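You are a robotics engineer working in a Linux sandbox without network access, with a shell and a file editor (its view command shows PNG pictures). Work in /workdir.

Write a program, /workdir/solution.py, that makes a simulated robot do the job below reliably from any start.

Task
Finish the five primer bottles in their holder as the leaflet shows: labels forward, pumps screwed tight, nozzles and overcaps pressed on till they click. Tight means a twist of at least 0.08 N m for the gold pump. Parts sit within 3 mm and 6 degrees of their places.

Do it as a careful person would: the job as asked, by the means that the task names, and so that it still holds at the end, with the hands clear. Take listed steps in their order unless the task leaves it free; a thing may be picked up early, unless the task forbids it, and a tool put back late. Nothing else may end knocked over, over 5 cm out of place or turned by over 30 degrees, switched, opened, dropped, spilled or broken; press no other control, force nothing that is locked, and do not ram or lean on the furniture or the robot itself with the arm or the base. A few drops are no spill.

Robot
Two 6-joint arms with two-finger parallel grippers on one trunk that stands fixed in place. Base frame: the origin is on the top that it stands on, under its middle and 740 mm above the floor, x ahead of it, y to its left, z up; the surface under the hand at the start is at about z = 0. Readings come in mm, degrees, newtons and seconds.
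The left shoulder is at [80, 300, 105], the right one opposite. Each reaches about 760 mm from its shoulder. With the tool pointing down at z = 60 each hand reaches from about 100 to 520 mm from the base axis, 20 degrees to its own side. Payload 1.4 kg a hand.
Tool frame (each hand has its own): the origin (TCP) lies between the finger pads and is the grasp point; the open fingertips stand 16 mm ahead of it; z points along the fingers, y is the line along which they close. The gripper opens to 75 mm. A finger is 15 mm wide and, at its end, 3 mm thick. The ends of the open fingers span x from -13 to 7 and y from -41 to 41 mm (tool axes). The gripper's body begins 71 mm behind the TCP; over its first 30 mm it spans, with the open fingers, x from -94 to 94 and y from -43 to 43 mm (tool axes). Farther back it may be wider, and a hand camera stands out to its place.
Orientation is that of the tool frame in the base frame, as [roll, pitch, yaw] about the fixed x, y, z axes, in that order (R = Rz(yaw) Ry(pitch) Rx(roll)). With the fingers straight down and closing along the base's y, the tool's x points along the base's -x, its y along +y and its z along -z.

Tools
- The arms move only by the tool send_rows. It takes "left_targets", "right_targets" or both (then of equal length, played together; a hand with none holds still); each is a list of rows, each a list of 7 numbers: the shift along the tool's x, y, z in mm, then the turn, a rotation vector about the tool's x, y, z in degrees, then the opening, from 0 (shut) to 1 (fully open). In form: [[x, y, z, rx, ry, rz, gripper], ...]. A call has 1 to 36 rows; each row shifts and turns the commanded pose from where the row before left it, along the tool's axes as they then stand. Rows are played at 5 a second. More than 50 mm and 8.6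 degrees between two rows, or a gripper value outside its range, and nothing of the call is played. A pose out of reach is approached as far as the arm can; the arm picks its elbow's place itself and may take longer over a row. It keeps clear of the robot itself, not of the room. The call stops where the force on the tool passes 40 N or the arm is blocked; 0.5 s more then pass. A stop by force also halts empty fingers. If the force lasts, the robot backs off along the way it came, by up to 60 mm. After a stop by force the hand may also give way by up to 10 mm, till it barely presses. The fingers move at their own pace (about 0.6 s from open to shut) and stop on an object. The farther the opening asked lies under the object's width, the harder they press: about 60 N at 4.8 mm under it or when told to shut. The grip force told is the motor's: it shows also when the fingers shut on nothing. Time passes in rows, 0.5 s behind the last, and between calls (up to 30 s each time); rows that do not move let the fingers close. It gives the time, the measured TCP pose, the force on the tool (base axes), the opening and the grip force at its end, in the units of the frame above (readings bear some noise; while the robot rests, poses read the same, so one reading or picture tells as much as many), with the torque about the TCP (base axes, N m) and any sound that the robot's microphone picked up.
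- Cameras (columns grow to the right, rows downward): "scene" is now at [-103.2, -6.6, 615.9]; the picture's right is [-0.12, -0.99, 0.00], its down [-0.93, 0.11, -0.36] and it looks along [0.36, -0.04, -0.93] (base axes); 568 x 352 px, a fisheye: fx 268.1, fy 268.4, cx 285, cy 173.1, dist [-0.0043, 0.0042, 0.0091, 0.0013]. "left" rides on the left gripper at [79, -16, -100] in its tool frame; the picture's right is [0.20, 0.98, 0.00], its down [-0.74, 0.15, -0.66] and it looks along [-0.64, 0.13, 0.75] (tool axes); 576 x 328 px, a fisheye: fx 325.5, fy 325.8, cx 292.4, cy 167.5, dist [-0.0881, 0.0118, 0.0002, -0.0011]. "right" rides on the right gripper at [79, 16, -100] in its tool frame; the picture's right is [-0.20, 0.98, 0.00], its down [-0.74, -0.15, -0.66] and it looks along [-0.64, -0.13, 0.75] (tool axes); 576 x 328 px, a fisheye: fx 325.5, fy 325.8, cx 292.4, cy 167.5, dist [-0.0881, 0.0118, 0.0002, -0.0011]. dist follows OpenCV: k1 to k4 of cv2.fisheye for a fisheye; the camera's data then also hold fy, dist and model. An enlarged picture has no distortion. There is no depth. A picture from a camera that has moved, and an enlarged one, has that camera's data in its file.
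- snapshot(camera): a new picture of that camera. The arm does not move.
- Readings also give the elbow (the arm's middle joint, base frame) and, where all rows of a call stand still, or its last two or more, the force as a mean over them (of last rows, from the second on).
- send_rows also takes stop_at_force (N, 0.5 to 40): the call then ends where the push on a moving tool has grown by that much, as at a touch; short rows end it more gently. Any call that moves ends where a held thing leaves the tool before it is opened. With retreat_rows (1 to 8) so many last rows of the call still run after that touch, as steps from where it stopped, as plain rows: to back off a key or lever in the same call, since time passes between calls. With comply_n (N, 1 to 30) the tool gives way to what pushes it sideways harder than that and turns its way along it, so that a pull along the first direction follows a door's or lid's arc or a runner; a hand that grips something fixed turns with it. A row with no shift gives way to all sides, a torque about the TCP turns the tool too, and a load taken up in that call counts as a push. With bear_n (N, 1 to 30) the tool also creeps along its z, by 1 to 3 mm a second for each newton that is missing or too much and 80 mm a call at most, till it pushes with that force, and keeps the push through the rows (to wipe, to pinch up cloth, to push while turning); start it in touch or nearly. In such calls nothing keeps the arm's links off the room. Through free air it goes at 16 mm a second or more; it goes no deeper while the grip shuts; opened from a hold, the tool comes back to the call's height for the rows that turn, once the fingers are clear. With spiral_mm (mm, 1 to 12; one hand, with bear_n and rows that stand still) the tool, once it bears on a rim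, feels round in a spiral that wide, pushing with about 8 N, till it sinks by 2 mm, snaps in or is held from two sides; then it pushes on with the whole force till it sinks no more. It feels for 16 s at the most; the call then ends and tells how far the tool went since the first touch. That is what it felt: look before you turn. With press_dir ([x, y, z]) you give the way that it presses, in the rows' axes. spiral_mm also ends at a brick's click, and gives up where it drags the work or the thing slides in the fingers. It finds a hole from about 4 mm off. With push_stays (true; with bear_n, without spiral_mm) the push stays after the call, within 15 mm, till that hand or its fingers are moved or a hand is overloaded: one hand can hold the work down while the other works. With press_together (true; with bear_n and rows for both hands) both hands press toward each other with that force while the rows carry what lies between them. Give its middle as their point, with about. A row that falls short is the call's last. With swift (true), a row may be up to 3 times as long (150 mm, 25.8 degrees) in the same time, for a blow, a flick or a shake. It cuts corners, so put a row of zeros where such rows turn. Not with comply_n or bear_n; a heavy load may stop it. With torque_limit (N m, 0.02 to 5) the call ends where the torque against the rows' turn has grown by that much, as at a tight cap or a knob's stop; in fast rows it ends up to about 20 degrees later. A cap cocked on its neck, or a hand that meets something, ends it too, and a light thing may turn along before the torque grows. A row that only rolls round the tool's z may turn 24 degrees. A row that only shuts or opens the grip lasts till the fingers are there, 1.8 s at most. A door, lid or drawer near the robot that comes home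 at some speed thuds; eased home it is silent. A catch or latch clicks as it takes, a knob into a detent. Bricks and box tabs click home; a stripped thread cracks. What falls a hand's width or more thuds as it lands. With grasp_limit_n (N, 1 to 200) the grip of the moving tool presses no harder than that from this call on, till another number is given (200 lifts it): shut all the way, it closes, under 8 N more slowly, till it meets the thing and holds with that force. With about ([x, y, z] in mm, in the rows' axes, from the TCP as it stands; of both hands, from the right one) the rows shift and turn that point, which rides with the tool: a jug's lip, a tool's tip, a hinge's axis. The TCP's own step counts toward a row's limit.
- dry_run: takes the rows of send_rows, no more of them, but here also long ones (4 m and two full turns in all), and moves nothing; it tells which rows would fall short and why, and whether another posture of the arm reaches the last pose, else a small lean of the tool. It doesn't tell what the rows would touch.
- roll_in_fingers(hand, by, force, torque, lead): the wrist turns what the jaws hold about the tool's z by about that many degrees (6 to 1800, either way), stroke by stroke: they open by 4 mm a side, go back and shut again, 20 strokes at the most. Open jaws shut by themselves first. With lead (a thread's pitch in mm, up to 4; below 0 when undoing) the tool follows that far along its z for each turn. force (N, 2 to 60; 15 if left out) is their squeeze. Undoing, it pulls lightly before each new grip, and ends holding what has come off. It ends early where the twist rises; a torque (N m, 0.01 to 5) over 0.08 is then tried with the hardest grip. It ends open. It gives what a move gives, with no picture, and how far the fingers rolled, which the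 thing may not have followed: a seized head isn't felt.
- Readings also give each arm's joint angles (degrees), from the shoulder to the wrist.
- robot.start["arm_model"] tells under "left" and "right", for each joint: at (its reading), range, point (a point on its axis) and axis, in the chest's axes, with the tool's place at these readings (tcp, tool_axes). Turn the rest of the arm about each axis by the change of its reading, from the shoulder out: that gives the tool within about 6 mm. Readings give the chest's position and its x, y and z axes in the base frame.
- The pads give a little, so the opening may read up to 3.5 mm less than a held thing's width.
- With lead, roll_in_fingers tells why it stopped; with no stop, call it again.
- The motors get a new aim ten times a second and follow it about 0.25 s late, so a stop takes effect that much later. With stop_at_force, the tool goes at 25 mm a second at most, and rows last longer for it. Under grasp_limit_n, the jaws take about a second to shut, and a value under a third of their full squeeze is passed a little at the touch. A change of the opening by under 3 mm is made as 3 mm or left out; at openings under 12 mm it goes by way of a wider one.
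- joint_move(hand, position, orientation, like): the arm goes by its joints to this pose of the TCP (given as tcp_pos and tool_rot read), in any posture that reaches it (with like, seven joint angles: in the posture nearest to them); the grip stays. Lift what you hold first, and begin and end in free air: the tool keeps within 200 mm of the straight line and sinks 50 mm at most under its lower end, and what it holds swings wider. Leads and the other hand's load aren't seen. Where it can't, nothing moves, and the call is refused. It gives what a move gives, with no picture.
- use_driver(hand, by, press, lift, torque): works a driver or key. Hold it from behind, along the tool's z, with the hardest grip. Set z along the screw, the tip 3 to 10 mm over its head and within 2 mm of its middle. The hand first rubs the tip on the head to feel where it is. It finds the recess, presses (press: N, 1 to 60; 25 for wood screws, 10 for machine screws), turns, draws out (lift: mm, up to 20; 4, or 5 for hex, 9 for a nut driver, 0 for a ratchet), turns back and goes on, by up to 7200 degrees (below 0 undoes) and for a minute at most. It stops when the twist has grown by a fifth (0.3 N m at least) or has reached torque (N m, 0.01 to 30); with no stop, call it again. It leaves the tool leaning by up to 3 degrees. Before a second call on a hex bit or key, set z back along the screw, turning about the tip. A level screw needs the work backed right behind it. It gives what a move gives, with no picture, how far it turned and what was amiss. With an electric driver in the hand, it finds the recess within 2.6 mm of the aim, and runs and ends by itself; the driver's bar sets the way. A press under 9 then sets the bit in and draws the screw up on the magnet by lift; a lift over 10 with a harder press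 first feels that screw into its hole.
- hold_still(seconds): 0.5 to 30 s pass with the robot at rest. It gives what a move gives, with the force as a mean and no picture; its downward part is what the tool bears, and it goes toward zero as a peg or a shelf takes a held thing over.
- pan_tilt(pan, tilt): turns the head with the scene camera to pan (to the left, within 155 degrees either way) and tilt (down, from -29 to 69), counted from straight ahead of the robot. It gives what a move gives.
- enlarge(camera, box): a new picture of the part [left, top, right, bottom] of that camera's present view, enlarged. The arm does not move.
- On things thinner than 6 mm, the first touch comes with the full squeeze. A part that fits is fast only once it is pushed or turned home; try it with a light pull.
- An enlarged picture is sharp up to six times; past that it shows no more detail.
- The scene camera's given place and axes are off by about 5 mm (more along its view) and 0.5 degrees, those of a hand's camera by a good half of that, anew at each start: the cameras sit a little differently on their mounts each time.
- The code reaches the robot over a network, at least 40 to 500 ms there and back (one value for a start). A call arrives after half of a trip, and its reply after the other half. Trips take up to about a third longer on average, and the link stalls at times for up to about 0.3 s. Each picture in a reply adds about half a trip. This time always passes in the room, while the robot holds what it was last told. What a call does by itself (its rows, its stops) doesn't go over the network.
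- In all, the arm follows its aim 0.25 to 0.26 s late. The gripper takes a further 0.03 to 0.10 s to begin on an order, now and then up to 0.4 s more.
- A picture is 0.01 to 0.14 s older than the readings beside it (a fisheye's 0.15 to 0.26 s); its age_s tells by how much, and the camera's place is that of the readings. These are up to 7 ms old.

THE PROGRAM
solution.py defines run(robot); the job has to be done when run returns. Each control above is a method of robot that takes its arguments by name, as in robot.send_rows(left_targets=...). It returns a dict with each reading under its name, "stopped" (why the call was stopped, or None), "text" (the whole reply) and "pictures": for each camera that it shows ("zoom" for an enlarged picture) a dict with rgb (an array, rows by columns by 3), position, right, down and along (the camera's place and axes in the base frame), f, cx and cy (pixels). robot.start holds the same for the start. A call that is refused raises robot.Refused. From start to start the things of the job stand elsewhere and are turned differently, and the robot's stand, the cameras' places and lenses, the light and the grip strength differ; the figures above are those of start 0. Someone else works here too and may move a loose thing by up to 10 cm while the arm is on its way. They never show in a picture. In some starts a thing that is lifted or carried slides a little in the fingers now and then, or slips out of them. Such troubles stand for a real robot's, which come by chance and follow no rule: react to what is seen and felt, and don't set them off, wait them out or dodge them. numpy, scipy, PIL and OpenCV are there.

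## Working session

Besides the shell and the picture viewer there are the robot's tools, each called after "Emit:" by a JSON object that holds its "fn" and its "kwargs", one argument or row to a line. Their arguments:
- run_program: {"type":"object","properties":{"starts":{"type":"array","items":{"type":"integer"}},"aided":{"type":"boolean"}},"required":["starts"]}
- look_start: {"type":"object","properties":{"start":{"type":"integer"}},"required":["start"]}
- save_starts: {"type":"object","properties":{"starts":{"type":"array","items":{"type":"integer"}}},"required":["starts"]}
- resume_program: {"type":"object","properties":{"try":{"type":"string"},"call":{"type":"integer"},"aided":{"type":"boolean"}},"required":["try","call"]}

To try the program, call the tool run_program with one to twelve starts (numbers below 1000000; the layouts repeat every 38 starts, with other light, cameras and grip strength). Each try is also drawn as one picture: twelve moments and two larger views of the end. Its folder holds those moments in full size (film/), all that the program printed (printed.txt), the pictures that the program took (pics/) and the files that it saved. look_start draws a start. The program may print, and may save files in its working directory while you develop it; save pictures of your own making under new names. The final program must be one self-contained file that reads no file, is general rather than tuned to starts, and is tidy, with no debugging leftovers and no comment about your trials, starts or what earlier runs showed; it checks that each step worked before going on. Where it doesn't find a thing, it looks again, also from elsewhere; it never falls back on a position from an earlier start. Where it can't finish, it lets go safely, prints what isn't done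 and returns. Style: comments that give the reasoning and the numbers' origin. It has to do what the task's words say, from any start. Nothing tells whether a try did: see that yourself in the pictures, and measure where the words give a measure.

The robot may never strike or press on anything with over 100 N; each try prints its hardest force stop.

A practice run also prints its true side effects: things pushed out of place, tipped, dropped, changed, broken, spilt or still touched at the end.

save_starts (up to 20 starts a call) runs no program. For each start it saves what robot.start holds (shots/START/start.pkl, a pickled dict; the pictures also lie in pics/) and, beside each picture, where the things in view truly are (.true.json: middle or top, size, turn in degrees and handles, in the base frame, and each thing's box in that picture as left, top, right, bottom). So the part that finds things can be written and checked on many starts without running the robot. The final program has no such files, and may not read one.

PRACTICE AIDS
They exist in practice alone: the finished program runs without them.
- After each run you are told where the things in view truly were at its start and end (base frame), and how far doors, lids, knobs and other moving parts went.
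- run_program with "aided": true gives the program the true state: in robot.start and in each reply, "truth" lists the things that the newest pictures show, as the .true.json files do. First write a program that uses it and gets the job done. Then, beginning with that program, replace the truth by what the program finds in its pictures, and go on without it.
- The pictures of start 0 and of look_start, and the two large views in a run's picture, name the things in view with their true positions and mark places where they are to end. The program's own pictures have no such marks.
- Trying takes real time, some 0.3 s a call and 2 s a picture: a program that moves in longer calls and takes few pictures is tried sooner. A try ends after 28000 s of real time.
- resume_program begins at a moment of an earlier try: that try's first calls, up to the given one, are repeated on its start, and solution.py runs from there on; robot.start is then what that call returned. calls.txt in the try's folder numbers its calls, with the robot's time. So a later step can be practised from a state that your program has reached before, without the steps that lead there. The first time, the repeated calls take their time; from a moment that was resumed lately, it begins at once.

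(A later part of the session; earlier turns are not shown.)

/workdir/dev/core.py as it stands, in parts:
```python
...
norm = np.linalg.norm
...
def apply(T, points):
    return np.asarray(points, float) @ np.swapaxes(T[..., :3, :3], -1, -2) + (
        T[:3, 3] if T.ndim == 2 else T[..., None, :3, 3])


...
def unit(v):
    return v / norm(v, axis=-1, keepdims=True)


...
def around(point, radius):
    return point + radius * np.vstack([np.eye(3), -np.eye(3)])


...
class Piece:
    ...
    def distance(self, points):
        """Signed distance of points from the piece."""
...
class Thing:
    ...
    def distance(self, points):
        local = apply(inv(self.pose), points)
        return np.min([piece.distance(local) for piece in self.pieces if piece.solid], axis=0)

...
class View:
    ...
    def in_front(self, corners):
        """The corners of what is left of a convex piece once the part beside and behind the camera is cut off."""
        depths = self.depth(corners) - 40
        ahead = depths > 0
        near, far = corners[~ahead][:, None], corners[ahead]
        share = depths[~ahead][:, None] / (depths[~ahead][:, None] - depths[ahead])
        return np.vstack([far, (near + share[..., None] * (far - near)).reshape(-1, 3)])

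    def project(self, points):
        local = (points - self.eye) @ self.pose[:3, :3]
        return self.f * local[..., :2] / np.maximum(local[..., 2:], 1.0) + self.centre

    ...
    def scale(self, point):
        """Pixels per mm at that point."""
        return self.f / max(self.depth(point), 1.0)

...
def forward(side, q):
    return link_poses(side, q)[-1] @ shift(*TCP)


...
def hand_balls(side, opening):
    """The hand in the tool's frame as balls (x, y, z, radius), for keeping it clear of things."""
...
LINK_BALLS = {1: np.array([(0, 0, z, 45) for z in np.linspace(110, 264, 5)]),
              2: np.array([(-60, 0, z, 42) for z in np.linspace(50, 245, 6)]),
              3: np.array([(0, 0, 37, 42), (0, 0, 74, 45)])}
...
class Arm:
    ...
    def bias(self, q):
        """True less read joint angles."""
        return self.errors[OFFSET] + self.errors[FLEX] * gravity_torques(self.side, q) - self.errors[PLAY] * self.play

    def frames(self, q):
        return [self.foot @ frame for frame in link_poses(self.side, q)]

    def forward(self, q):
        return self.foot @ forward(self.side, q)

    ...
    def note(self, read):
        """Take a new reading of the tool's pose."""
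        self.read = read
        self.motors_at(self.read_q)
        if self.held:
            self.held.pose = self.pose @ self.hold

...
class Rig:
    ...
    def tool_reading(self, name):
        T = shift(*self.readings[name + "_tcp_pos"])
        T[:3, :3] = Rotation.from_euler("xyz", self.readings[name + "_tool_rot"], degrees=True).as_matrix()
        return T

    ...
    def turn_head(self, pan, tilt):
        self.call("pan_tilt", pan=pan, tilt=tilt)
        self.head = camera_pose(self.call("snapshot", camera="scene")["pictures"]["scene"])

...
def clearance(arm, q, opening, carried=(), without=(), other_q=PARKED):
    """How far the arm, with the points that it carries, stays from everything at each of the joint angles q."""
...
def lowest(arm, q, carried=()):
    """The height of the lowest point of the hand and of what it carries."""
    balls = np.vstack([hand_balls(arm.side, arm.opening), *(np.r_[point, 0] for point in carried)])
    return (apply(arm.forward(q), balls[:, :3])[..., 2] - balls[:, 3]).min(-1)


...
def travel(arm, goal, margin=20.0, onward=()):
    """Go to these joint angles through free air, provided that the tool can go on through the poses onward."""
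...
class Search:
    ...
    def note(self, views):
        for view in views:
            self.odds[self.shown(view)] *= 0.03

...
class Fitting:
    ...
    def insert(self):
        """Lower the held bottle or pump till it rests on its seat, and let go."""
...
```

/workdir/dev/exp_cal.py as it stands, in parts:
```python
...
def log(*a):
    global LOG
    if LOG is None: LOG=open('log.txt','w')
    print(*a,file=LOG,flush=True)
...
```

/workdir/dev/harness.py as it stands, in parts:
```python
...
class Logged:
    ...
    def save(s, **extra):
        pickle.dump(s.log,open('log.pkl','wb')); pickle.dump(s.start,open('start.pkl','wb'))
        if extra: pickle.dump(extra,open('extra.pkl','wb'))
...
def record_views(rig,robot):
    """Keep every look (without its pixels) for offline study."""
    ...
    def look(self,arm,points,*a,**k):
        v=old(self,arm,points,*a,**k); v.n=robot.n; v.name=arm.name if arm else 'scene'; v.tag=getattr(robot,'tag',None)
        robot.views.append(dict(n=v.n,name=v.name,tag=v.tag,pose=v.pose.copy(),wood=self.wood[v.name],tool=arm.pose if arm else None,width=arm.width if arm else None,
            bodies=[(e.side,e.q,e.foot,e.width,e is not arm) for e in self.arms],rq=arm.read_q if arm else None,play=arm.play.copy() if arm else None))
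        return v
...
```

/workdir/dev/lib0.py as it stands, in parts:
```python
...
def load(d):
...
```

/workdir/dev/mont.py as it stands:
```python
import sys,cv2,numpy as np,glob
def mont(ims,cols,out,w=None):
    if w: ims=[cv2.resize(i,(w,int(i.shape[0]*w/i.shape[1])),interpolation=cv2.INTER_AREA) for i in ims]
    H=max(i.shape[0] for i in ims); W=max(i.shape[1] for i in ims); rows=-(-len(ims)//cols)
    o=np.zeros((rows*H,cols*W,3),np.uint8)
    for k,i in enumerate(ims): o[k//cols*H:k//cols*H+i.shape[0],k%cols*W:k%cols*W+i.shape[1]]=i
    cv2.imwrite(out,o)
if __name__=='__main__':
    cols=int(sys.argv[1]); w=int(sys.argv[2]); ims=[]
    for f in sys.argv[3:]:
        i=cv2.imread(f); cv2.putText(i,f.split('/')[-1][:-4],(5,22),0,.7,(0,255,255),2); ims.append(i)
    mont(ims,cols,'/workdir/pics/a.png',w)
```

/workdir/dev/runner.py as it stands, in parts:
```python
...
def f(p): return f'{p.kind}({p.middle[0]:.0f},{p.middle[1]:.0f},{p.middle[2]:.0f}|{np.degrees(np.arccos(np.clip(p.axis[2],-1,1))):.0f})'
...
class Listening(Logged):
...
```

```bash
cd /workdir/dev; cat calls.py; cat lg.py; ls ../runs/030_start39 | head -30; python calls.py 030_start39 104 114 right; sed -n 105,115p ../runs/030_start39/calls.txt | cut -c1-300; cat ../runs/030_start39/log.txt | head -40 | cut -c1-250
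```

```text
from runner import *
d='/workdir/runs/'+sys.argv[1]; L=pickle.load(open(d+'/log.pkl','rb')); a,b=int(sys.argv[2]),int(sys.argv[3]); arm=sys.argv[4]
for e in L:
    if a<=e['n']<=b:
        r=e['reply']; k={x:y for x,y in e['args'].items() if 'targets' not in x and x not in('position','orientation','hand')}; rows=e['args'].get(arm+'_targets')
        s=f"{e['n']} {e['name']} {k if k else ''}"
        if rows: s+=f" n{len(rows)} sum{np.sum(rows,0)[:6]} g{rows[-1][6]*75:.0f}"
        if arm+'_tcp_pos' in r: s+=f" -> {r[arm+'_tcp_pos']} q{np.delete(r[arm+'_joint angles'],2)} F{r[arm+'_ft_force']} w{r[arm+'_gripper_width']} "+(brief(r)[:250] if r['stopped'] or 'heard' in r['text'] else '')
        print(s)
import sys,re
# short view of a run's log: moves, troubles with the lines before them, odd measurements
for d in sys.argv[1:]:
    L=open(f'/workdir/runs/{d}/log.txt').read().split('\n'); print('#####',d); keep=set()
    for i,l in enumerate(L):
        if l.startswith('!!'): keep|=set(range(i-3,i+1))
        if l.startswith('==') or '~~' in l: keep.add(i)
    for i in sorted(keep):
        if not L[i].startswith('checkpoint'): print(L[i][:210])
calls.txt
cases.pkl
ck445.pkl
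dbg
extra.pkl
film
film.png
log.pkl
log.txt
pics
printed.txt
solution.py
start.pkl
104 enlarge {'camera': 'right', 'box': [196, 0, 392, 196]}
105 send_rows  n3 sum[-0.8  0.6  9.6  0.1  0.3 -0.3] g27 -> [177.4, 30.9, 60.3] q[ 91.3  34.9  89.2  73.4 124.6 -57.8] F[-0.3, 0.9, 1.2] w27.0 
106 send_rows  n3 sum[ 1.2  1.5 12.9 -0.2  0.7 -0.2] g27 -> [185.5, 26.0, 49.7] q[ 90.2  35.2  91.6  70.9 125.2 -58.8] F[-1.0, 0.4, 1.2] w27.0 
107 send_rows  n3 sum[-0.2  0.6 11.2  0.   0.1  0. ] g27 -> [191.3, 22.1, 40.3] q[ 89.4  35.1  94.1  67.9 125.7 -60. ] F[-1.3, 1.1, 0.0] w27.0 
108 send_rows  n3 sum[ 0.5 -0.4 10.8  0.1 -0.1  0.3] g27 -> [198.3, 20.7, 33.7] q[ 88.4  35.2  95.8  65.1 126.4 -60.8] F[-0.6, -0.5, 0.4] w27.0 
109 send_rows  n3 sum[-0.8  1.5 12.3 -0.3 -0.2 -0.2] g27 -> [203.0, 27.0, 25.7] q[ 87.7  35.1  97.   60.8 126.4 -62.1] F[-1.3, 4.7, 1.1] w27.0 
110 send_rows  n3 sum[ 2.4  7.2  3.9 -1.8  0.8 -1.2] g27 -> [204.1, 23.5, 26.6] q[ 87.5  34.6  97.7  60.8 126.3 -62.2] F[-0.8, 1.6, 2.7] w27.0 
111 send_rows  n2 sum[ 0.2 -4.4 -3.2  1.5 -0.8  1.1] g27 -> [204.4, 23.5, 26.8] q[ 87.5  34.5  97.8  60.7 126.4 -62.2] F[-1.1, 2.1, 0.2] w27.0 
112 send_rows  n2 sum[0. 0. 0. 0. 0. 0.] g39 -> [204.4, 23.4, 26.8] q[ 87.5  34.5  97.8  60.7 126.4 -62.2] F[-1.1, 1.5, 1.0] w38.9 
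113 send_rows  n5 sum[ 19.4  -1.2 -23.1   0.1  -0.    0.2] g39 -> [207.5, 11.7, 50.3] q[ 86.9  32.4  96.2  67.6 126.4 -62.3] F[0.0, 0.6, -1.0] w38.9 
114 dry_run  n28 sum[ 250.7 -297.  -245.    44.9  -62.5  157.6] g39
105 160.8 s send_rows
106 162.2 s send_rows
107 163.6 s send_rows
108 165.0 s send_rows
109 166.5 s send_rows
110 167.9 s send_rows
111 169.1 s send_rows
112 170.6 s send_rows
113 172.4 s send_rows
114 172.8 s dry_run
115 179.4 s send_rows
stock [95 134s 152r] ['yellow(461,325,38|0)0.81', 'nozzle(284,311,7|0)1.00', 'green(389,265,38|0)0.95', 'orange(428,181,38|0)0.86', 'nozzle(373,169,7|0)0.87', 'pink(96,150,38|0)0.97', 'nozzle(215,129,7|0)1.00', 'pump(388,80,12|90)0.96', 'purple(479,3
== [103 159s 176r] nozzle(216,5,7|180) r slant37 bank0 w16 s5.1 -> nozzle(150,-15,9|108) [0, 0, 0, 0, 0]
  [104] measure nozzle score 1.00 seen 1.00 moved [ 0.5 -2.3 -1.2 -0.1 -0.3  0.4]
  lags 3 2 1 1 11 17
!! [110 168s 184r] the right hand has met something | stopped=None the right forearm leant on something, up to 8 N
  File "core.py", line 1865, in pick grasp(move) ~~~~~^^^^^^
  File "core.py", line 1846, in grasp steer(arm, T, 0.8) ~~~~~^^^^^^^^^^^^^
  File "core.py", line 1072, in steer raise Blocked(f"the {arm.name} hand has met something")

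== [123 198s 215r] overcap(423,-10,15|180) r slant30 bank0 w25 s4.5 -> overcap(150,-15,18|115) [0, 0, 0, 0, 0]
  [124] measure overcap score 1.00 seen 1.00 moved [ 1.5  0.7 -0.1  0.5  0.4  1.3]
  lags 3 2 2 3 3 2
  [131] gripped width 24.8 force 16.5
  [133] hold overcap score 0.92 seen 0.93 moved [ 0.2 -0.2 -1.   0.3 -4.4  0.7]
  [136] hold overcap score 0.95 seen 0.91 moved [ 0.5 -0.   1.9  0.1 -0.1  0.1]
  lags 1 1 1
== [158 265s 288r] overcap(150,-14,13|90) l slant37 bank0 w25 s9.1 -> overcap(165,195,18|17) [0, 0, 0, 0, 0]
  [159] measure overcap score 0.94 seen 1.00 moved [-0.3  2.3 -0.3  0.1 -0.1 -0.2]
  lags 1 1 2 3 3 3 3 2
  [168] gripped width 24.5 force 16.0
  [170] hold overcap score 0.98 seen 0.83 moved [-1.3  0.1 -0.5 -0.  -0.8 -0. ]
  [173] hold overcap score 1.00 seen 0.82 moved [-0.1  0.   0.2 -0.  -0.2 -0.1]
  lags 1 2 2
  [194] measure nozzle score 0.92 seen 1.00 moved [-0.5 -0.2 -0.8  0.  -0.1  0. ]
  lags 2 1 1 1 1 2
  [201] gripped width 14.8 force 25.4
  [203] hold nozzle score 0.99 seen 0.49 moved [-1.1  0.3  0.1 -0.1 -0.4 -0.1]
!! [205 357s 377r] the left arm cannot go straight there | stopped=None 
  File "core.py", line 1037, in aims_for raise Trouble(f"the {arm.name} arm cannot go straight there")

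  [210] hold nozzle score 0.95 seen 0.49 moved [ 0.2 -0.  -0.1  0.  -1.2 -0. ]
  lags 1 1 1
  [221] measure overcap score 0.83 seen 1.00 moved [ 0.4  0.1 -0.5 -0.1 -0.1 -2. ]
  lags 3 4 3 3 1 1 2 3 3 3
  [232] gripped width 24.8 force 16.2
  [234] hold overcap score 0.98 seen 0.70 moved [-0.9 -0.1 -0.8 -0.1 -2.1  0.1]
drop overcap(151,-31,133|0) [ 14.6 -17.4   0. ]
  [237] ~~ send_rows stopped=None heard: thud
  [240] measure pump score 0.92 seen 0.66 moved [ 1.1 -1.4  0.3 -0.1 -0.  -0.5]
  lags 3 7 9 7 5 3 1 8 6 6 4 5 4 3 5
```

```bash
cd /workdir/dev; cat > t45.py <<'E'
from runner import *
d='/workdir/runs/030_start39'
job=pickle.load(open(d+'/ck445.pkl','rb')); g=job.rig; arm=g.arms[1]
L={e['n']:e for e in pickle.load(open(d+'/log.pkl','rb'))}
pole=[t for t in g.things if t.kind=='pole'][0]
print(arm.errors.round(2))
for n in range(103,114):
    r=L[n]['reply']
    if 'right_joint angles' not in r: continue
    rq=np.delete(r['right_joint angles'],2); q=rq+arm.bias(rq)
    fr=arm.frames(q)
    out=[]
    for k,b in LINK_BALLS.items():
        out.append((pole.distance(apply(fr[k],b[:,:3]))-b[:,3]).round(0))
    hb=hand_balls(-1,27); dd=pole.distance(apply(arm.forward(q),hb[:,:3]))-hb[:,3]
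    print(n,rq,[f[:3,3].round(0) for f in fr[2:5]],out,dd.min().round(0),hb[dd.argmin()], r['right_elbow'])
print(L[110]['reply']['text'])
E
python t45.py
```

```text
[-1.1  0.1 -0.2  0.5 -2.   0.1  0.   0.   0.2  0.2  1.8  0.   0.1 -0.   0.1  0.   0.1  0.1  0.   0.7  4.7  0.2  0.1  0.3  6.2 -2.9  0.2  0.2 -0.7 -0. ]
103 [ 91.7  34.9  87.3  75.5 124.4 -56.8] [array([  60., -131.,  321.]), array([ 59., 107., 238.]), array([ 60.,  83., 168.])] [array([137., 115.,  93.,  71.,  65.]), array([74., 67., 61., 54., 48., 41.]), array([31., 18.])] 21.0 [-80.  32. -81.  21.] [55.0, -128.9, 321.9]
105 [ 91.3  34.9  89.2  73.4 124.6 -57.8] [array([  62., -131.,  321.]), array([ 62., 104., 230.]), array([ 63.,  80., 160.])] [array([137., 115.,  93.,  71.,  66.]), array([75., 68., 61., 55., 48., 42.]), array([31., 18.])] 21.0 [-80.  32. -81.  21.] [56.0, -129.1, 322.2]
106 [ 90.2  35.2  91.6  70.9 125.2 -58.8] [array([  65., -130.,  321.]), array([ 70., 101., 219.]), array([ 70.,  77., 149.])] [array([136., 114.,  92.,  70.,  69.]), array([78., 71., 65., 59., 52., 46.]), array([35., 22.])] 25.0 [-80.  32. -81.  21.] [59.2, -127.9, 321.0]
107 [ 89.4  35.1  94.1  67.9 125.7 -60. ] [array([  67., -131.,  321.]), array([ 75.,  96., 210.]), array([ 75.,  72., 139.])] [array([137., 114.,  92.,  70.,  71.]), array([80., 74., 68., 61., 55., 48.]), array([38., 24.])] 28.0 [-80.  32. -81.  21.] [61.8, -128.0, 320.9]
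108 [ 88.4  35.2  95.8  65.1 126.4 -60.8] [array([  70., -130.,  321.]), array([ 82.,  92., 202.]), array([ 82.,  70., 132.])] [array([137., 114.,  92.,  70.,  74.]), array([84., 78., 71., 65., 59., 53.]), array([42., 28.])] 29.0 [-80.  32. -81.  21.] [65.1, -127.9, 320.8]
109 [ 87.7  35.1  97.   60.8 126.4 -62.1] [array([  73., -131.,  321.]), array([ 87.,  89., 199.]), array([ 87.,  71., 127.])] [array([137., 115.,  92.,  70.,  76.]), array([86., 80., 74., 68., 62., 56.]), array([45., 31.])] 31.0 [-80.  32. -81.  21.] [66.9, -128.8, 320.9]
110 [ 87.5  34.6  97.7  60.8 126.3 -62.2] [array([  73., -133.,  322.]), array([ 88.,  87., 199.]), array([ 88.,  69., 127.])] [array([138., 116.,  94.,  72.,  77.]), array([87., 81., 75., 69., 63., 57.]), array([46., 32.])] 32.0 [-80.  32. -81.  21.] [66.9, -129.9, 322.0]
111 [ 87.5  34.5  97.8  60.7 126.4 -62.2] [array([  73., -133.,  322.]), array([ 88.,  86., 199.]), array([ 88.,  68., 128.])] [array([138., 116.,  94.,  72.,  77.]), array([88., 81., 75., 69., 63., 57.]), array([46., 32.])] 32.0 [-80.  32. -81.  21.] [67.2, -130.9, 322.9]
112 [ 87.5  34.5  97.8  60.7 126.4 -62.2] [array([  73., -133.,  322.]), array([ 88.,  86., 199.]), array([ 88.,  68., 128.])] [array([138., 116.,  94.,  72.,  77.]), array([88., 81., 75., 69., 63., 57.]), array([46., 32.])] 32.0 [-80.  32. -81.  21.] [67.2, -130.9, 322.9]
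113 [ 86.9  32.4  96.2  67.6 126.4 -62.3] [array([  74., -141.,  328.]), array([ 92.,  86., 219.]), array([ 91.,  63., 149.])] [array([141., 120., 100.,  79.,  80.]), array([92., 87., 82., 77., 72., 67.]), array([56., 42.])] 45.0 [-80.  32. -81.  21.] [68.9, -139.0, 327.8]
clock: 167.9
left_tcp_pos: [266.7, 341.1, 418.8]
left_tool_rot: [158.0, 81.5, 168.5]
left_ft_force: [0.5, 0.9, -0.4]
left_wrist_torque: [-0.02, 0.06, -0.01]
left_gripper_width: 74.9
left_finger_force: 0.1
left_joint angles: [-10.0, -45.4, 0.0, 94.8, 48.6, 90.7, -3.1]
left_elbow: [-106.1, 271.0, 290.1]
right_tcp_pos: [204.1, 23.5, 26.6]
right_tool_rot: [-175.0, -38.0, -27.7]
right_ft_force: [-0.8, 1.6, 2.7]
right_wrist_torque: [0.24, 0.02, -0.02]
right_gripper_width: 27.0
right_finger_force: 0.0
right_joint angles: [87.5, 34.6, 0.0, 97.7, 60.8, 126.3, -62.2]
right_elbow: [66.9, -129.9, 322.0]
right joints allow a turn about the tool's z of: [190.0, -50.0]
the right forearm leant on something, up to 8 N
chest position: [-0.0, -0.0, 105.0]
chest axes: [[1.0, 0.0, 0.0], [0.0, 1.0, 0.0], [0.0, 0.0, 1.0]]
head pan, tilt: [-32.3, 55.9]
```

View /workdir/runs/030_start39/film.png

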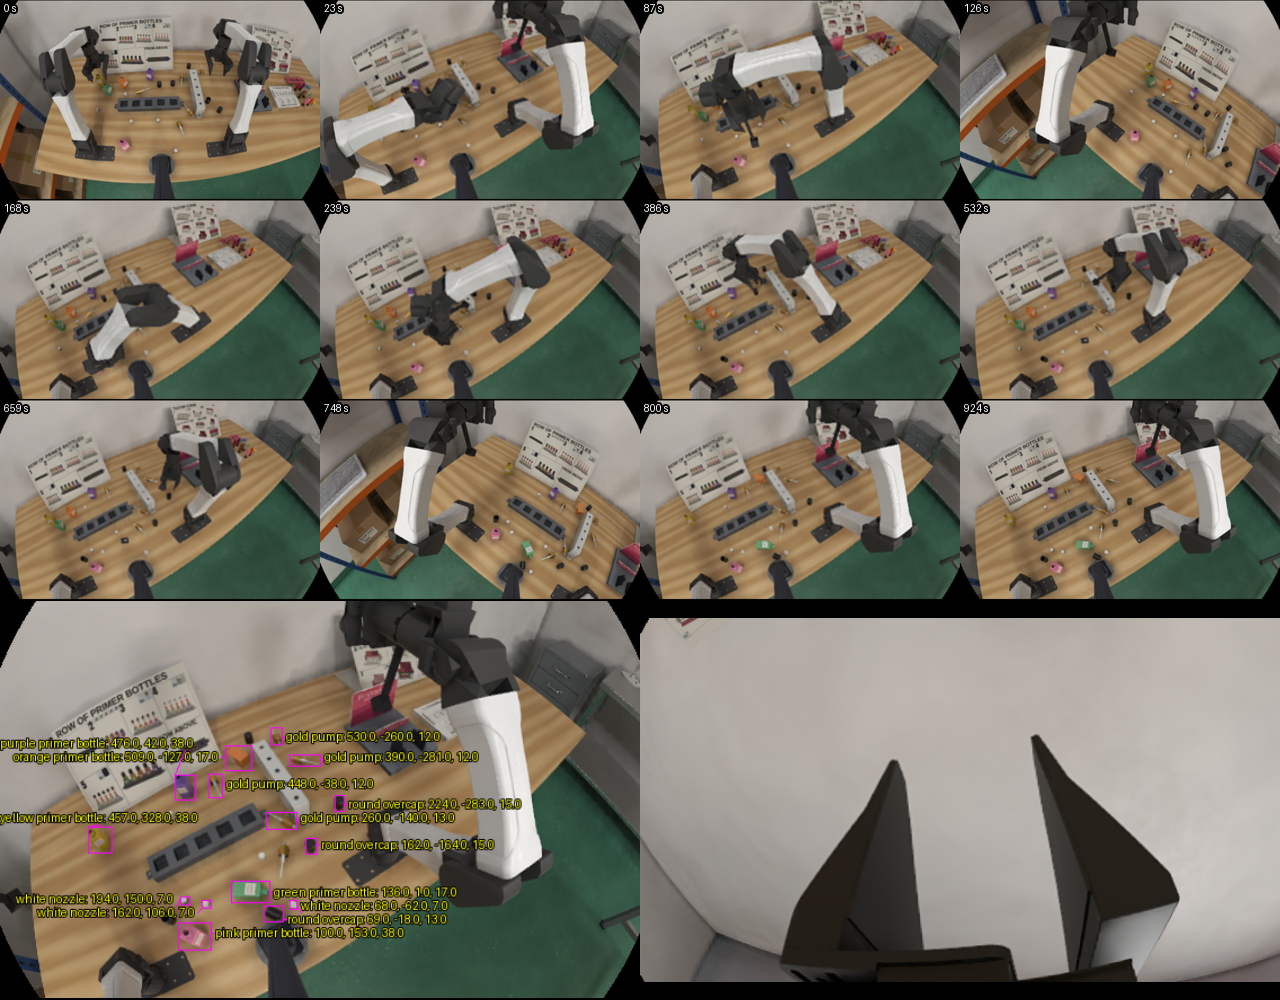

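```bash
cd /workdir/runs/030_start39; ls film; grep -rl "leant" /workdir/runs/*/log.txt /workdir/runs/*/printed.txt 2>/dev/null; cd /workdir/dev; cat > t46.py <<'E'
from runner import *
import glob,re,collections
for d in sorted(glob.glob('/workdir/runs/0[123]*')):
    try: L=pickle.load(open(d+'/log.pkl','rb'))
    except Exception as e: continue
    for e in L:
        r=e.get('reply')
        if not r: continue
        for l in r['text'].splitlines():
            if 'leant' in l or 'touch' in l or 'rub' in l or 'struck' in l:
                a='right' if 'right' in l else 'left'
                print(d[-12:],e['n'],l,r.get(a+'_joint angles'),r.get(a+'_tcp_pos'))
E
python t46.py | cut -c1-220 | head -30
```

```text
00_0s.png
01_23s.png
02_87s.png
03_126s.png
04_168s.png
05_239s.png
06_386s.png
07_532s.png
08_659s.png
09_748s.png
10_800s.png
11_924s.png
/workdir/runs/030_start39/log.txt
/030_start39 109 the right forearm leant on something, up to 6 N [87.7, 35.1, 0.0, 97.0, 60.8, 126.4, -62.1] [203.0, 27.0, 25.7]
/030_start39 110 the right forearm leant on something, up to 8 N [87.5, 34.6, 0.0, 97.7, 60.8, 126.3, -62.2] [204.1, 23.5, 26.6]
/030_start39 111 the right forearm leant on something, up to 4 N [87.5, 34.5, 0.0, 97.8, 60.7, 126.4, -62.2] [204.4, 23.5, 26.8]
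```

View /workdir/runs/030_start39/film/04_168s.png

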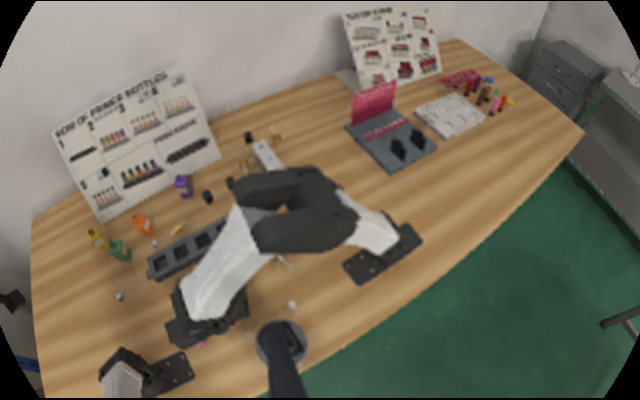

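```bash
cd /workdir/dev; cat > t47.py <<'E'
from runner import *
d='/workdir/runs/030_start39'
job=pickle.load(open(d+'/ck445.pkl','rb')); g=job.rig; arm=g.arms[1]
L={e['n']:e for e in pickle.load(open(d+'/log.pkl','rb'))}
st=pickle.load(open(d+'/start.pkl','rb'))
print([k for k in st])
for n in (108,109,110):
    r=L[n]['reply']; rq=np.delete(r['right_joint angles'],2); q=rq+arm.bias(rq)
    fr=arm.frames(q); hb=hand_balls(-1,27); P=apply(arm.forward(q),hb[:,:3])
    print(n,'lowest balls',[(P[i].round(0),hb[i].round(0)) for i in np.argsort(P[:,2]-hb[:,3])[:1]])
    print('  body',[(P[i].round(0),hb[i].round(0)) for i in range(len(hb)) if hb[i,3]>13][::6])
    print('  camera',P[-1].round(0),'motor',P[-8:-5].round(0))
E
python t47.py; sed -n 1,1p ../runs/030_start39/log.txt
```

```text
['stopped', 'text', 'clock', 'left_tcp_pos', 'left_tool_rot', 'left_ft_force', 'left_wrist_torque', 'left_gripper_width', 'left_finger_force', 'left_joint angles', 'left_elbow', 'right_tcp_pos', 'right_tool_rot', 'right_ft_force', 'right_wrist_torque', 'right_gripper_width', 'right_finger_force', 'right_joint angles', 'right_elbow', 'chest position', 'chest axes', 'head pan, tilt', 'pictures', 'arm_model']
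108 lowest balls [(array([201.,  -6.,  12.]), array([-7., 15., 14.,  2.]))]
  body [(array([118.,  88.,  43.]), array([-80., -32., -81.,  21.])), (array([131.,  82.,  54.]), array([-62., -32., -81.,  21.])), (array([143.,  76.,  65.]), array([-44., -32., -81.,  21.])), (array([156.,  69.,  76.]), array([-26., -32., -81.,  21.])), (array([169.,  63.,  87.]), array([ -8., -32., -81.,  21.])), (array([113.,  55.,  87.]), array([ -44.,    0., -110.,   34.])), (array([176.,   9., 158.]), array([  60.,   12., -118.,   14.]))]
  camera [197.  -8. 170.] motor [[113.  55.  87.]
 [ 99.  62. 107.]
 [ 85.  68. 127.]]
109 lowest balls [(array([206.,   1.,   4.]), array([-7., 15., 14.,  2.]))]
  body [(array([122.,  93.,  38.]), array([-80., -32., -81.,  21.])), (array([135.,  87.,  49.]), array([-62., -32., -81.,  21.])), (array([148.,  80.,  60.]), array([-44., -32., -81.,  21.])), (array([161.,  73.,  71.]), array([-26., -32., -81.,  21.])), (array([173.,  66.,  81.]), array([ -8., -32., -81.,  21.])), (array([118.,  58.,  82.]), array([ -44.,    0., -110.,   34.])), (array([181.,  10., 150.]), array([  60.,   12., -118.,   14.]))]
  camera [202.  -8. 161.] motor [[118.  58.  82.]
 [104.  64. 102.]
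 [ 90.  70. 122.]]
110 lowest balls [(array([207.,  -2.,   5.]), array([-7., 15., 14.,  2.]))]
  body [(array([123.,  90.,  39.]), array([-80., -32., -81.,  21.])), (array([136.,  84.,  50.]), array([-62., -32., -81.,  21.])), (array([149.,  77.,  60.]), array([-44., -32., -81.,  21.])), (array([162.,  70.,  71.]), array([-26., -32., -81.,  21.])), (array([174.,  63.,  82.]), array([ -8., -32., -81.,  21.])), (array([119.,  55.,  82.]), array([ -44.,    0., -110.,   34.])), (array([182.,   7., 151.]), array([  60.,   12., -118.,   14.]))]
  camera [203. -11. 161.] motor [[119.  55.  82.]
 [105.  61. 102.]
 [ 91.  67. 122.]]
stock [95 134s 152r] ['yellow(461,325,38|0)0.81', 'nozzle(284,311,7|0)1.00', 'green(389,265,38|0)0.95', 'orange(428,181,38|0)0.86', 'nozzle(373,169,7|0)0.87', 'pink(96,150,38|0)0.97', 'nozzle(215,129,7|0)1.00', 'pump(388,80,12|90)0.96', 'purple(479,38,38|0)0.89', 'nozzle(216,5,7|0)1.00', 'overcap(423,-10,15|0)0.85', 'nozzle(69,-63,7|0)1.00', 'overcap(427,-81,15|0)0.85', 'pump(170,-96,12|90)0.89', 'pump(455,-135,12|90)0.96', 'pump(262,-142,12|90)0.96', 'overcap(558,-191,15|0)0.86', 'overcap(309,-251,15|0)0.75', 'pump(530,-264,12|90)0.96', 'overcap(250,-301,15|0)0.89']
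```

```bash
cd /workdir/dev; cat harness.py | head -70; cat > exp_lean.py <<'E'
from runner import *
def exp(robot):
    robot=Listening(robot); robot.views=[]
    job=pickle.load(open('/workdir/runs/030_start39/ck445.pkl','rb')); g=job.rig; g.robot=robot; g.readings=robot.start
    for a in g.arms: a.held=None; a.note(g.tool_reading(a.name)); a.aim,a.aim_known=a.read,False
    record_views(g,robot)
    L,R=g.arms; tgt=np.array([100,50,90.]); k=0
    def shot(v):
        nonlocal k
        im=np.clip(v.rgb*1.6,0,255).astype(np.uint8)[...,::-1].copy(); im2=im.copy()
        fr=R.frames(R.q); hb=hand_balls(-1,27)
        for c,b in [(apply(R.pose,hb[hb[:,3]>13][:,:3]),hb[hb[:,3]>13])]+[(apply(fr[j],e[:,:3]),e) for j,e in LINK_BALLS.items()]:
            for p,r in zip(c,b[:,3]): cv2.circle(im2,tuple(int(x) for x in v.project(p)),int(r*v.scale(p)),(0,255,0),1)
        for t in g.things:
            if t.kind=='pole':
                for pc in t.pieces: cv2.polylines(im2,[cv2.convexHull(v.project(v.in_front(apply(t.pose,pc.corners))).astype(np.int32))],True,(0,0,255),1)
        cv2.imwrite(f'lean{k}.png',np.hstack([im,im2])); k+=1
    try:
        g.turn_head(20,66); shot(g.look(None,around(tgt,170)))
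        rng=np.random.default_rng(0)
        q=rng.uniform((-60,-60,30,-80,10,-110),(170,80,170,85,170,110),(400000,6)); cam=L.forward(q)@L.mount
        to=tgt-cam[:,:3,3]; loc=np.einsum('nij,ni->nj',cam[:,:3,:3],unit(to))
        good=(abs(loc[:,0])<.2)&(abs(loc[:,1]+.15)<.15)&(loc[:,2]>0)&(norm(to,axis=1)<450)&(norm(to,axis=1)>230)
        q,cam=q[good],cam[good]; ok=(clearance(L,q,75.,other_q=None)>25)&(lowest(L,q)>100); q,cam=q[ok],cam[ok]; print(len(q))
        for want in ((380,60,200),(250,330,200),(-60,200,250)):
            for i in np.argsort(norm(cam[:,:3,3]-want,axis=1))[:6]:
                try: travel(L,q[i])
                except Trouble as e: continue
                print(cam[i,:3,3].round()); shot(g.look(L,around(tgt,170))); break
    finally: robot.save(views=robot.views)
E
cat > ../solution.py <<'E'
import sys; sys.path.insert(0,'/workdir/dev')
from exp_lean import *
def run(robot): exp(robot)
E
```

```text
"""Development only: logs every call, and reads such logs back."""
import pickle, glob, cv2, numpy as np, traceback, sys, time
class Logged:
    def __init__(s, robot):
        s.robot=robot; s.start=robot.start; s.Refused=robot.Refused; s.log=[]; s.n=0; s.truth={}; s.tag=None
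    def __getattr__(s, name):
        f=getattr(s.robot,name)
        def call(**k):
            try: r=f(**k)
            except s.Refused as e:
                s.log.append(dict(n=s.n,name=name,args=k,refused=str(e),reply={},pics={})); raise
            s.n+=1; s.last=r
            s.log.append(dict(n=s.n,name=name,args=k,reply={a:b for a,b in r.items() if a!='pictures'},pics={c:{a:b for a,b in p.items() if a!='rgb'} for c,p in r['pictures'].items()}))
            return r
        return call
    def save(s, **extra):
        pickle.dump(s.log,open('log.pkl','wb')); pickle.dump(s.start,open('start.pkl','wb'))
        if extra: pickle.dump(extra,open('extra.pkl','wb'))
def load_run(d):
    files=[f for f in sorted(glob.glob(d+'/pics/*.png'),key=lambda f:(int(f.split('/')[-1].split('_')[0]),f)) if '/000_' not in f]
    log=pickle.load(open(d+'/log.pkl','rb')); k=0
    for e in log:
        for c,p in e['pics'].items():
            p['file']=files[k]; k+=1
    return log
def rgb(p): return dict(p,rgb=cv2.imread(p['file'])[:,:,::-1].copy())
def checkpoint(obj,rig,path):
    r=rig.robot; rig.robot=None
    try: pickle.dump(obj,open(path,'wb'))
    finally: rig.robot=r
def record_views(rig,robot):
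    """Keep every look (without its pixels) for offline study."""
    import core
    robot.views=[]; old=core.Rig.look
    def look(self,arm,points,*a,**k):
        v=old(self,arm,points,*a,**k); v.n=robot.n; v.name=arm.name if arm else 'scene'; v.tag=getattr(robot,'tag',None)
        robot.views.append(dict(n=v.n,name=v.name,tag=v.tag,pose=v.pose.copy(),wood=self.wood[v.name],tool=arm.pose if arm else None,width=arm.width if arm else None,
            bodies=[(e.side,e.q,e.foot,e.width,e is not arm) for e in self.arms],rq=arm.read_q if arm else None,play=arm.play.copy() if arm else None))
        return v
    core.Rig.look=look
def load_views(d,pick=lambda r:True):
    import core
    log={e['n']:e for e in load_run(d) if 'refused' not in e}; X=pickle.load(open(d+'/extra.pkl','rb')); out=[]
    for r in X['views']:
        if not pick(r): continue
        parts=[]
        for side,q,foot,w,cam in r['bodies']:
            parts+=[core.Thing('robot',foot@core.forward(side,q),core.hand_pieces(w)+core.CAMERA_PIECES[side]*cam)]+[core.Thing('robot',foot@f,p) for f,p in zip(core.link_poses(side,q),core.LINK_PIECES)]
        v=core.View(rgb(log[r['n']]['pics']['zoom']),r['pose'],r['wood'],parts); v.__dict__.update({k:x for k,x in r.items() if k not in('pose','wood')}); out.append(v)
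    return out,X
def truth_of(start):
    """Union of the true things over what is stored for that layout."""
    import json,os
    seen=[]
    def add(L):
        for t in L or []:
            if not any(s['name']==t['name'] and np.linalg.norm(np.subtract(s['centre'],t['centre']))<4 for s in seen): seen.append(t)
    for f in glob.glob(f'/workdir/shots/{start%38}/pics/*.true.json'): add(json.load(open(f))['things'])
    for f in glob.glob(f'/workdir/runs/00[568]_start{start%38}/log.pkl'):
        for e in pickle.load(open(f,'rb')): add(e['reply'].get('truth'))
    return seen
class Replay:
    """Feeds a program the replies of a logged run."""
    class Refused(Exception): pass
    class End(BaseException): pass
    def __init__(s,d): s.log=load_run(d); s.start=pickle.load(open(d+'/start.pkl','rb')); s.i=0
    def __getattr__(s,name):
        def call(**k):
            if s.i>=len(s.log): raise Replay.End('log ended')
            e=s.log[s.i]
```

Emit:
{"fn": "resume_program", "kwargs": {
  "try": "030_start39",
  "call": 109
}}

```text
start 39: the program ran to its end; ended at 186 s after 13 calls; force stops 0; side effects: primer pink is still touched; picture: runs/031_start39/film.png
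truly, at the start (base frame, mm): green primer bottle middle [385.0, 267.0, 38.0], turned 159.0 degrees; yellow primer bottle middle [457.0, 328.0, 38.0], turned -82.0 degrees; orange primer bottle middle [425.0, 185.0, 38.0], turned -35.0 degrees; pink primer bottle middle [93.0, 152.0, 38.0], turned 128.0 degrees; purple primer bottle middle [476.0, 42.0, 38.0], turned 66.0 degrees; gold pump middle [454.0, -131.0, 12.0], turned 80.0 degrees; round overcap middle [308.0, -248.0, 15.0], turned 113.0 degrees; gold pump middle [260.0, -140.0, 13.0], turned -40.0 degrees; white nozzle middle [68.0, -62.0, 7.0], turned -91.0 degrees; round overcap middle [250.0, -298.0, 15.0], turned 162.0 degrees; gold pump middle [530.0, -260.0, 12.0], turned 83.0 degrees; white nozzle middle [280.0, 313.0, 7.0], turned -40.0 degrees; round overcap middle [426.0, -77.0, 15.0], turned 116.0 degrees; gold pump middle [386.0, 83.0, 12.0], turned -161.0 degrees; round overcap middle [421.0, -6.0, 15.0], turned -169.0 degrees; gold pump middle [168.0, -94.0, 12.0], turned -75.0 degrees
truly, at the end (base frame, mm): green primer bottle middle [385.0, 267.0, 38.0], turned 159.0 degrees; yellow primer bottle middle [457.0, 328.0, 38.0], turned -82.0 degrees; orange primer bottle middle [425.0, 185.0, 38.0], turned -35.0 degrees; pink primer bottle middle [99.0, 155.0, 38.0], turned 126.0 degrees; purple primer bottle middle [476.0, 42.0, 38.0], turned 66.0 degrees; gold pump middle [454.0, -131.0, 12.0], turned 80.0 degrees; white nozzle middle [215.0, 9.0, 7.0], turned 143.0 degrees; gold pump middle [260.0, -140.0, 13.0], turned -40.0 degrees; white nozzle middle [68.0, -62.0, 7.0], turned -91.0 degrees; round overcap middle [250.0, -298.0, 15.0], turned 162.0 degrees; gold pump middle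 [530.0, -260.0, 12.0], turned 83.0 degrees; white nozzle middle [280.0, 313.0, 7.0], turned -40.0 degrees; round overcap middle [426.0, -77.0, 15.0], turned 116.0 degrees; gold pump middle [386.0, 83.0, 12.0], turned -161.0 degrees; white nozzle middle [212.0, 131.0, 7.0], turned 156.0 degrees; round overcap middle [421.0, -6.0, 15.0], turned -169.0 degrees
5
[182. 284. 353.]
[182. 284. 353.]
[-86. 247. 349.]
```

```bash
cd /workdir/runs/031_start39; ls; python /workdir/dev/mont.py 1 1150 lean0.png lean1.png lean3.png
```

```text
calls.txt
extra.pkl
film
film.png
lean0.png
lean1.png
lean2.png
lean3.png
log.pkl
pics
printed.txt
solution.py
start.pkl
```

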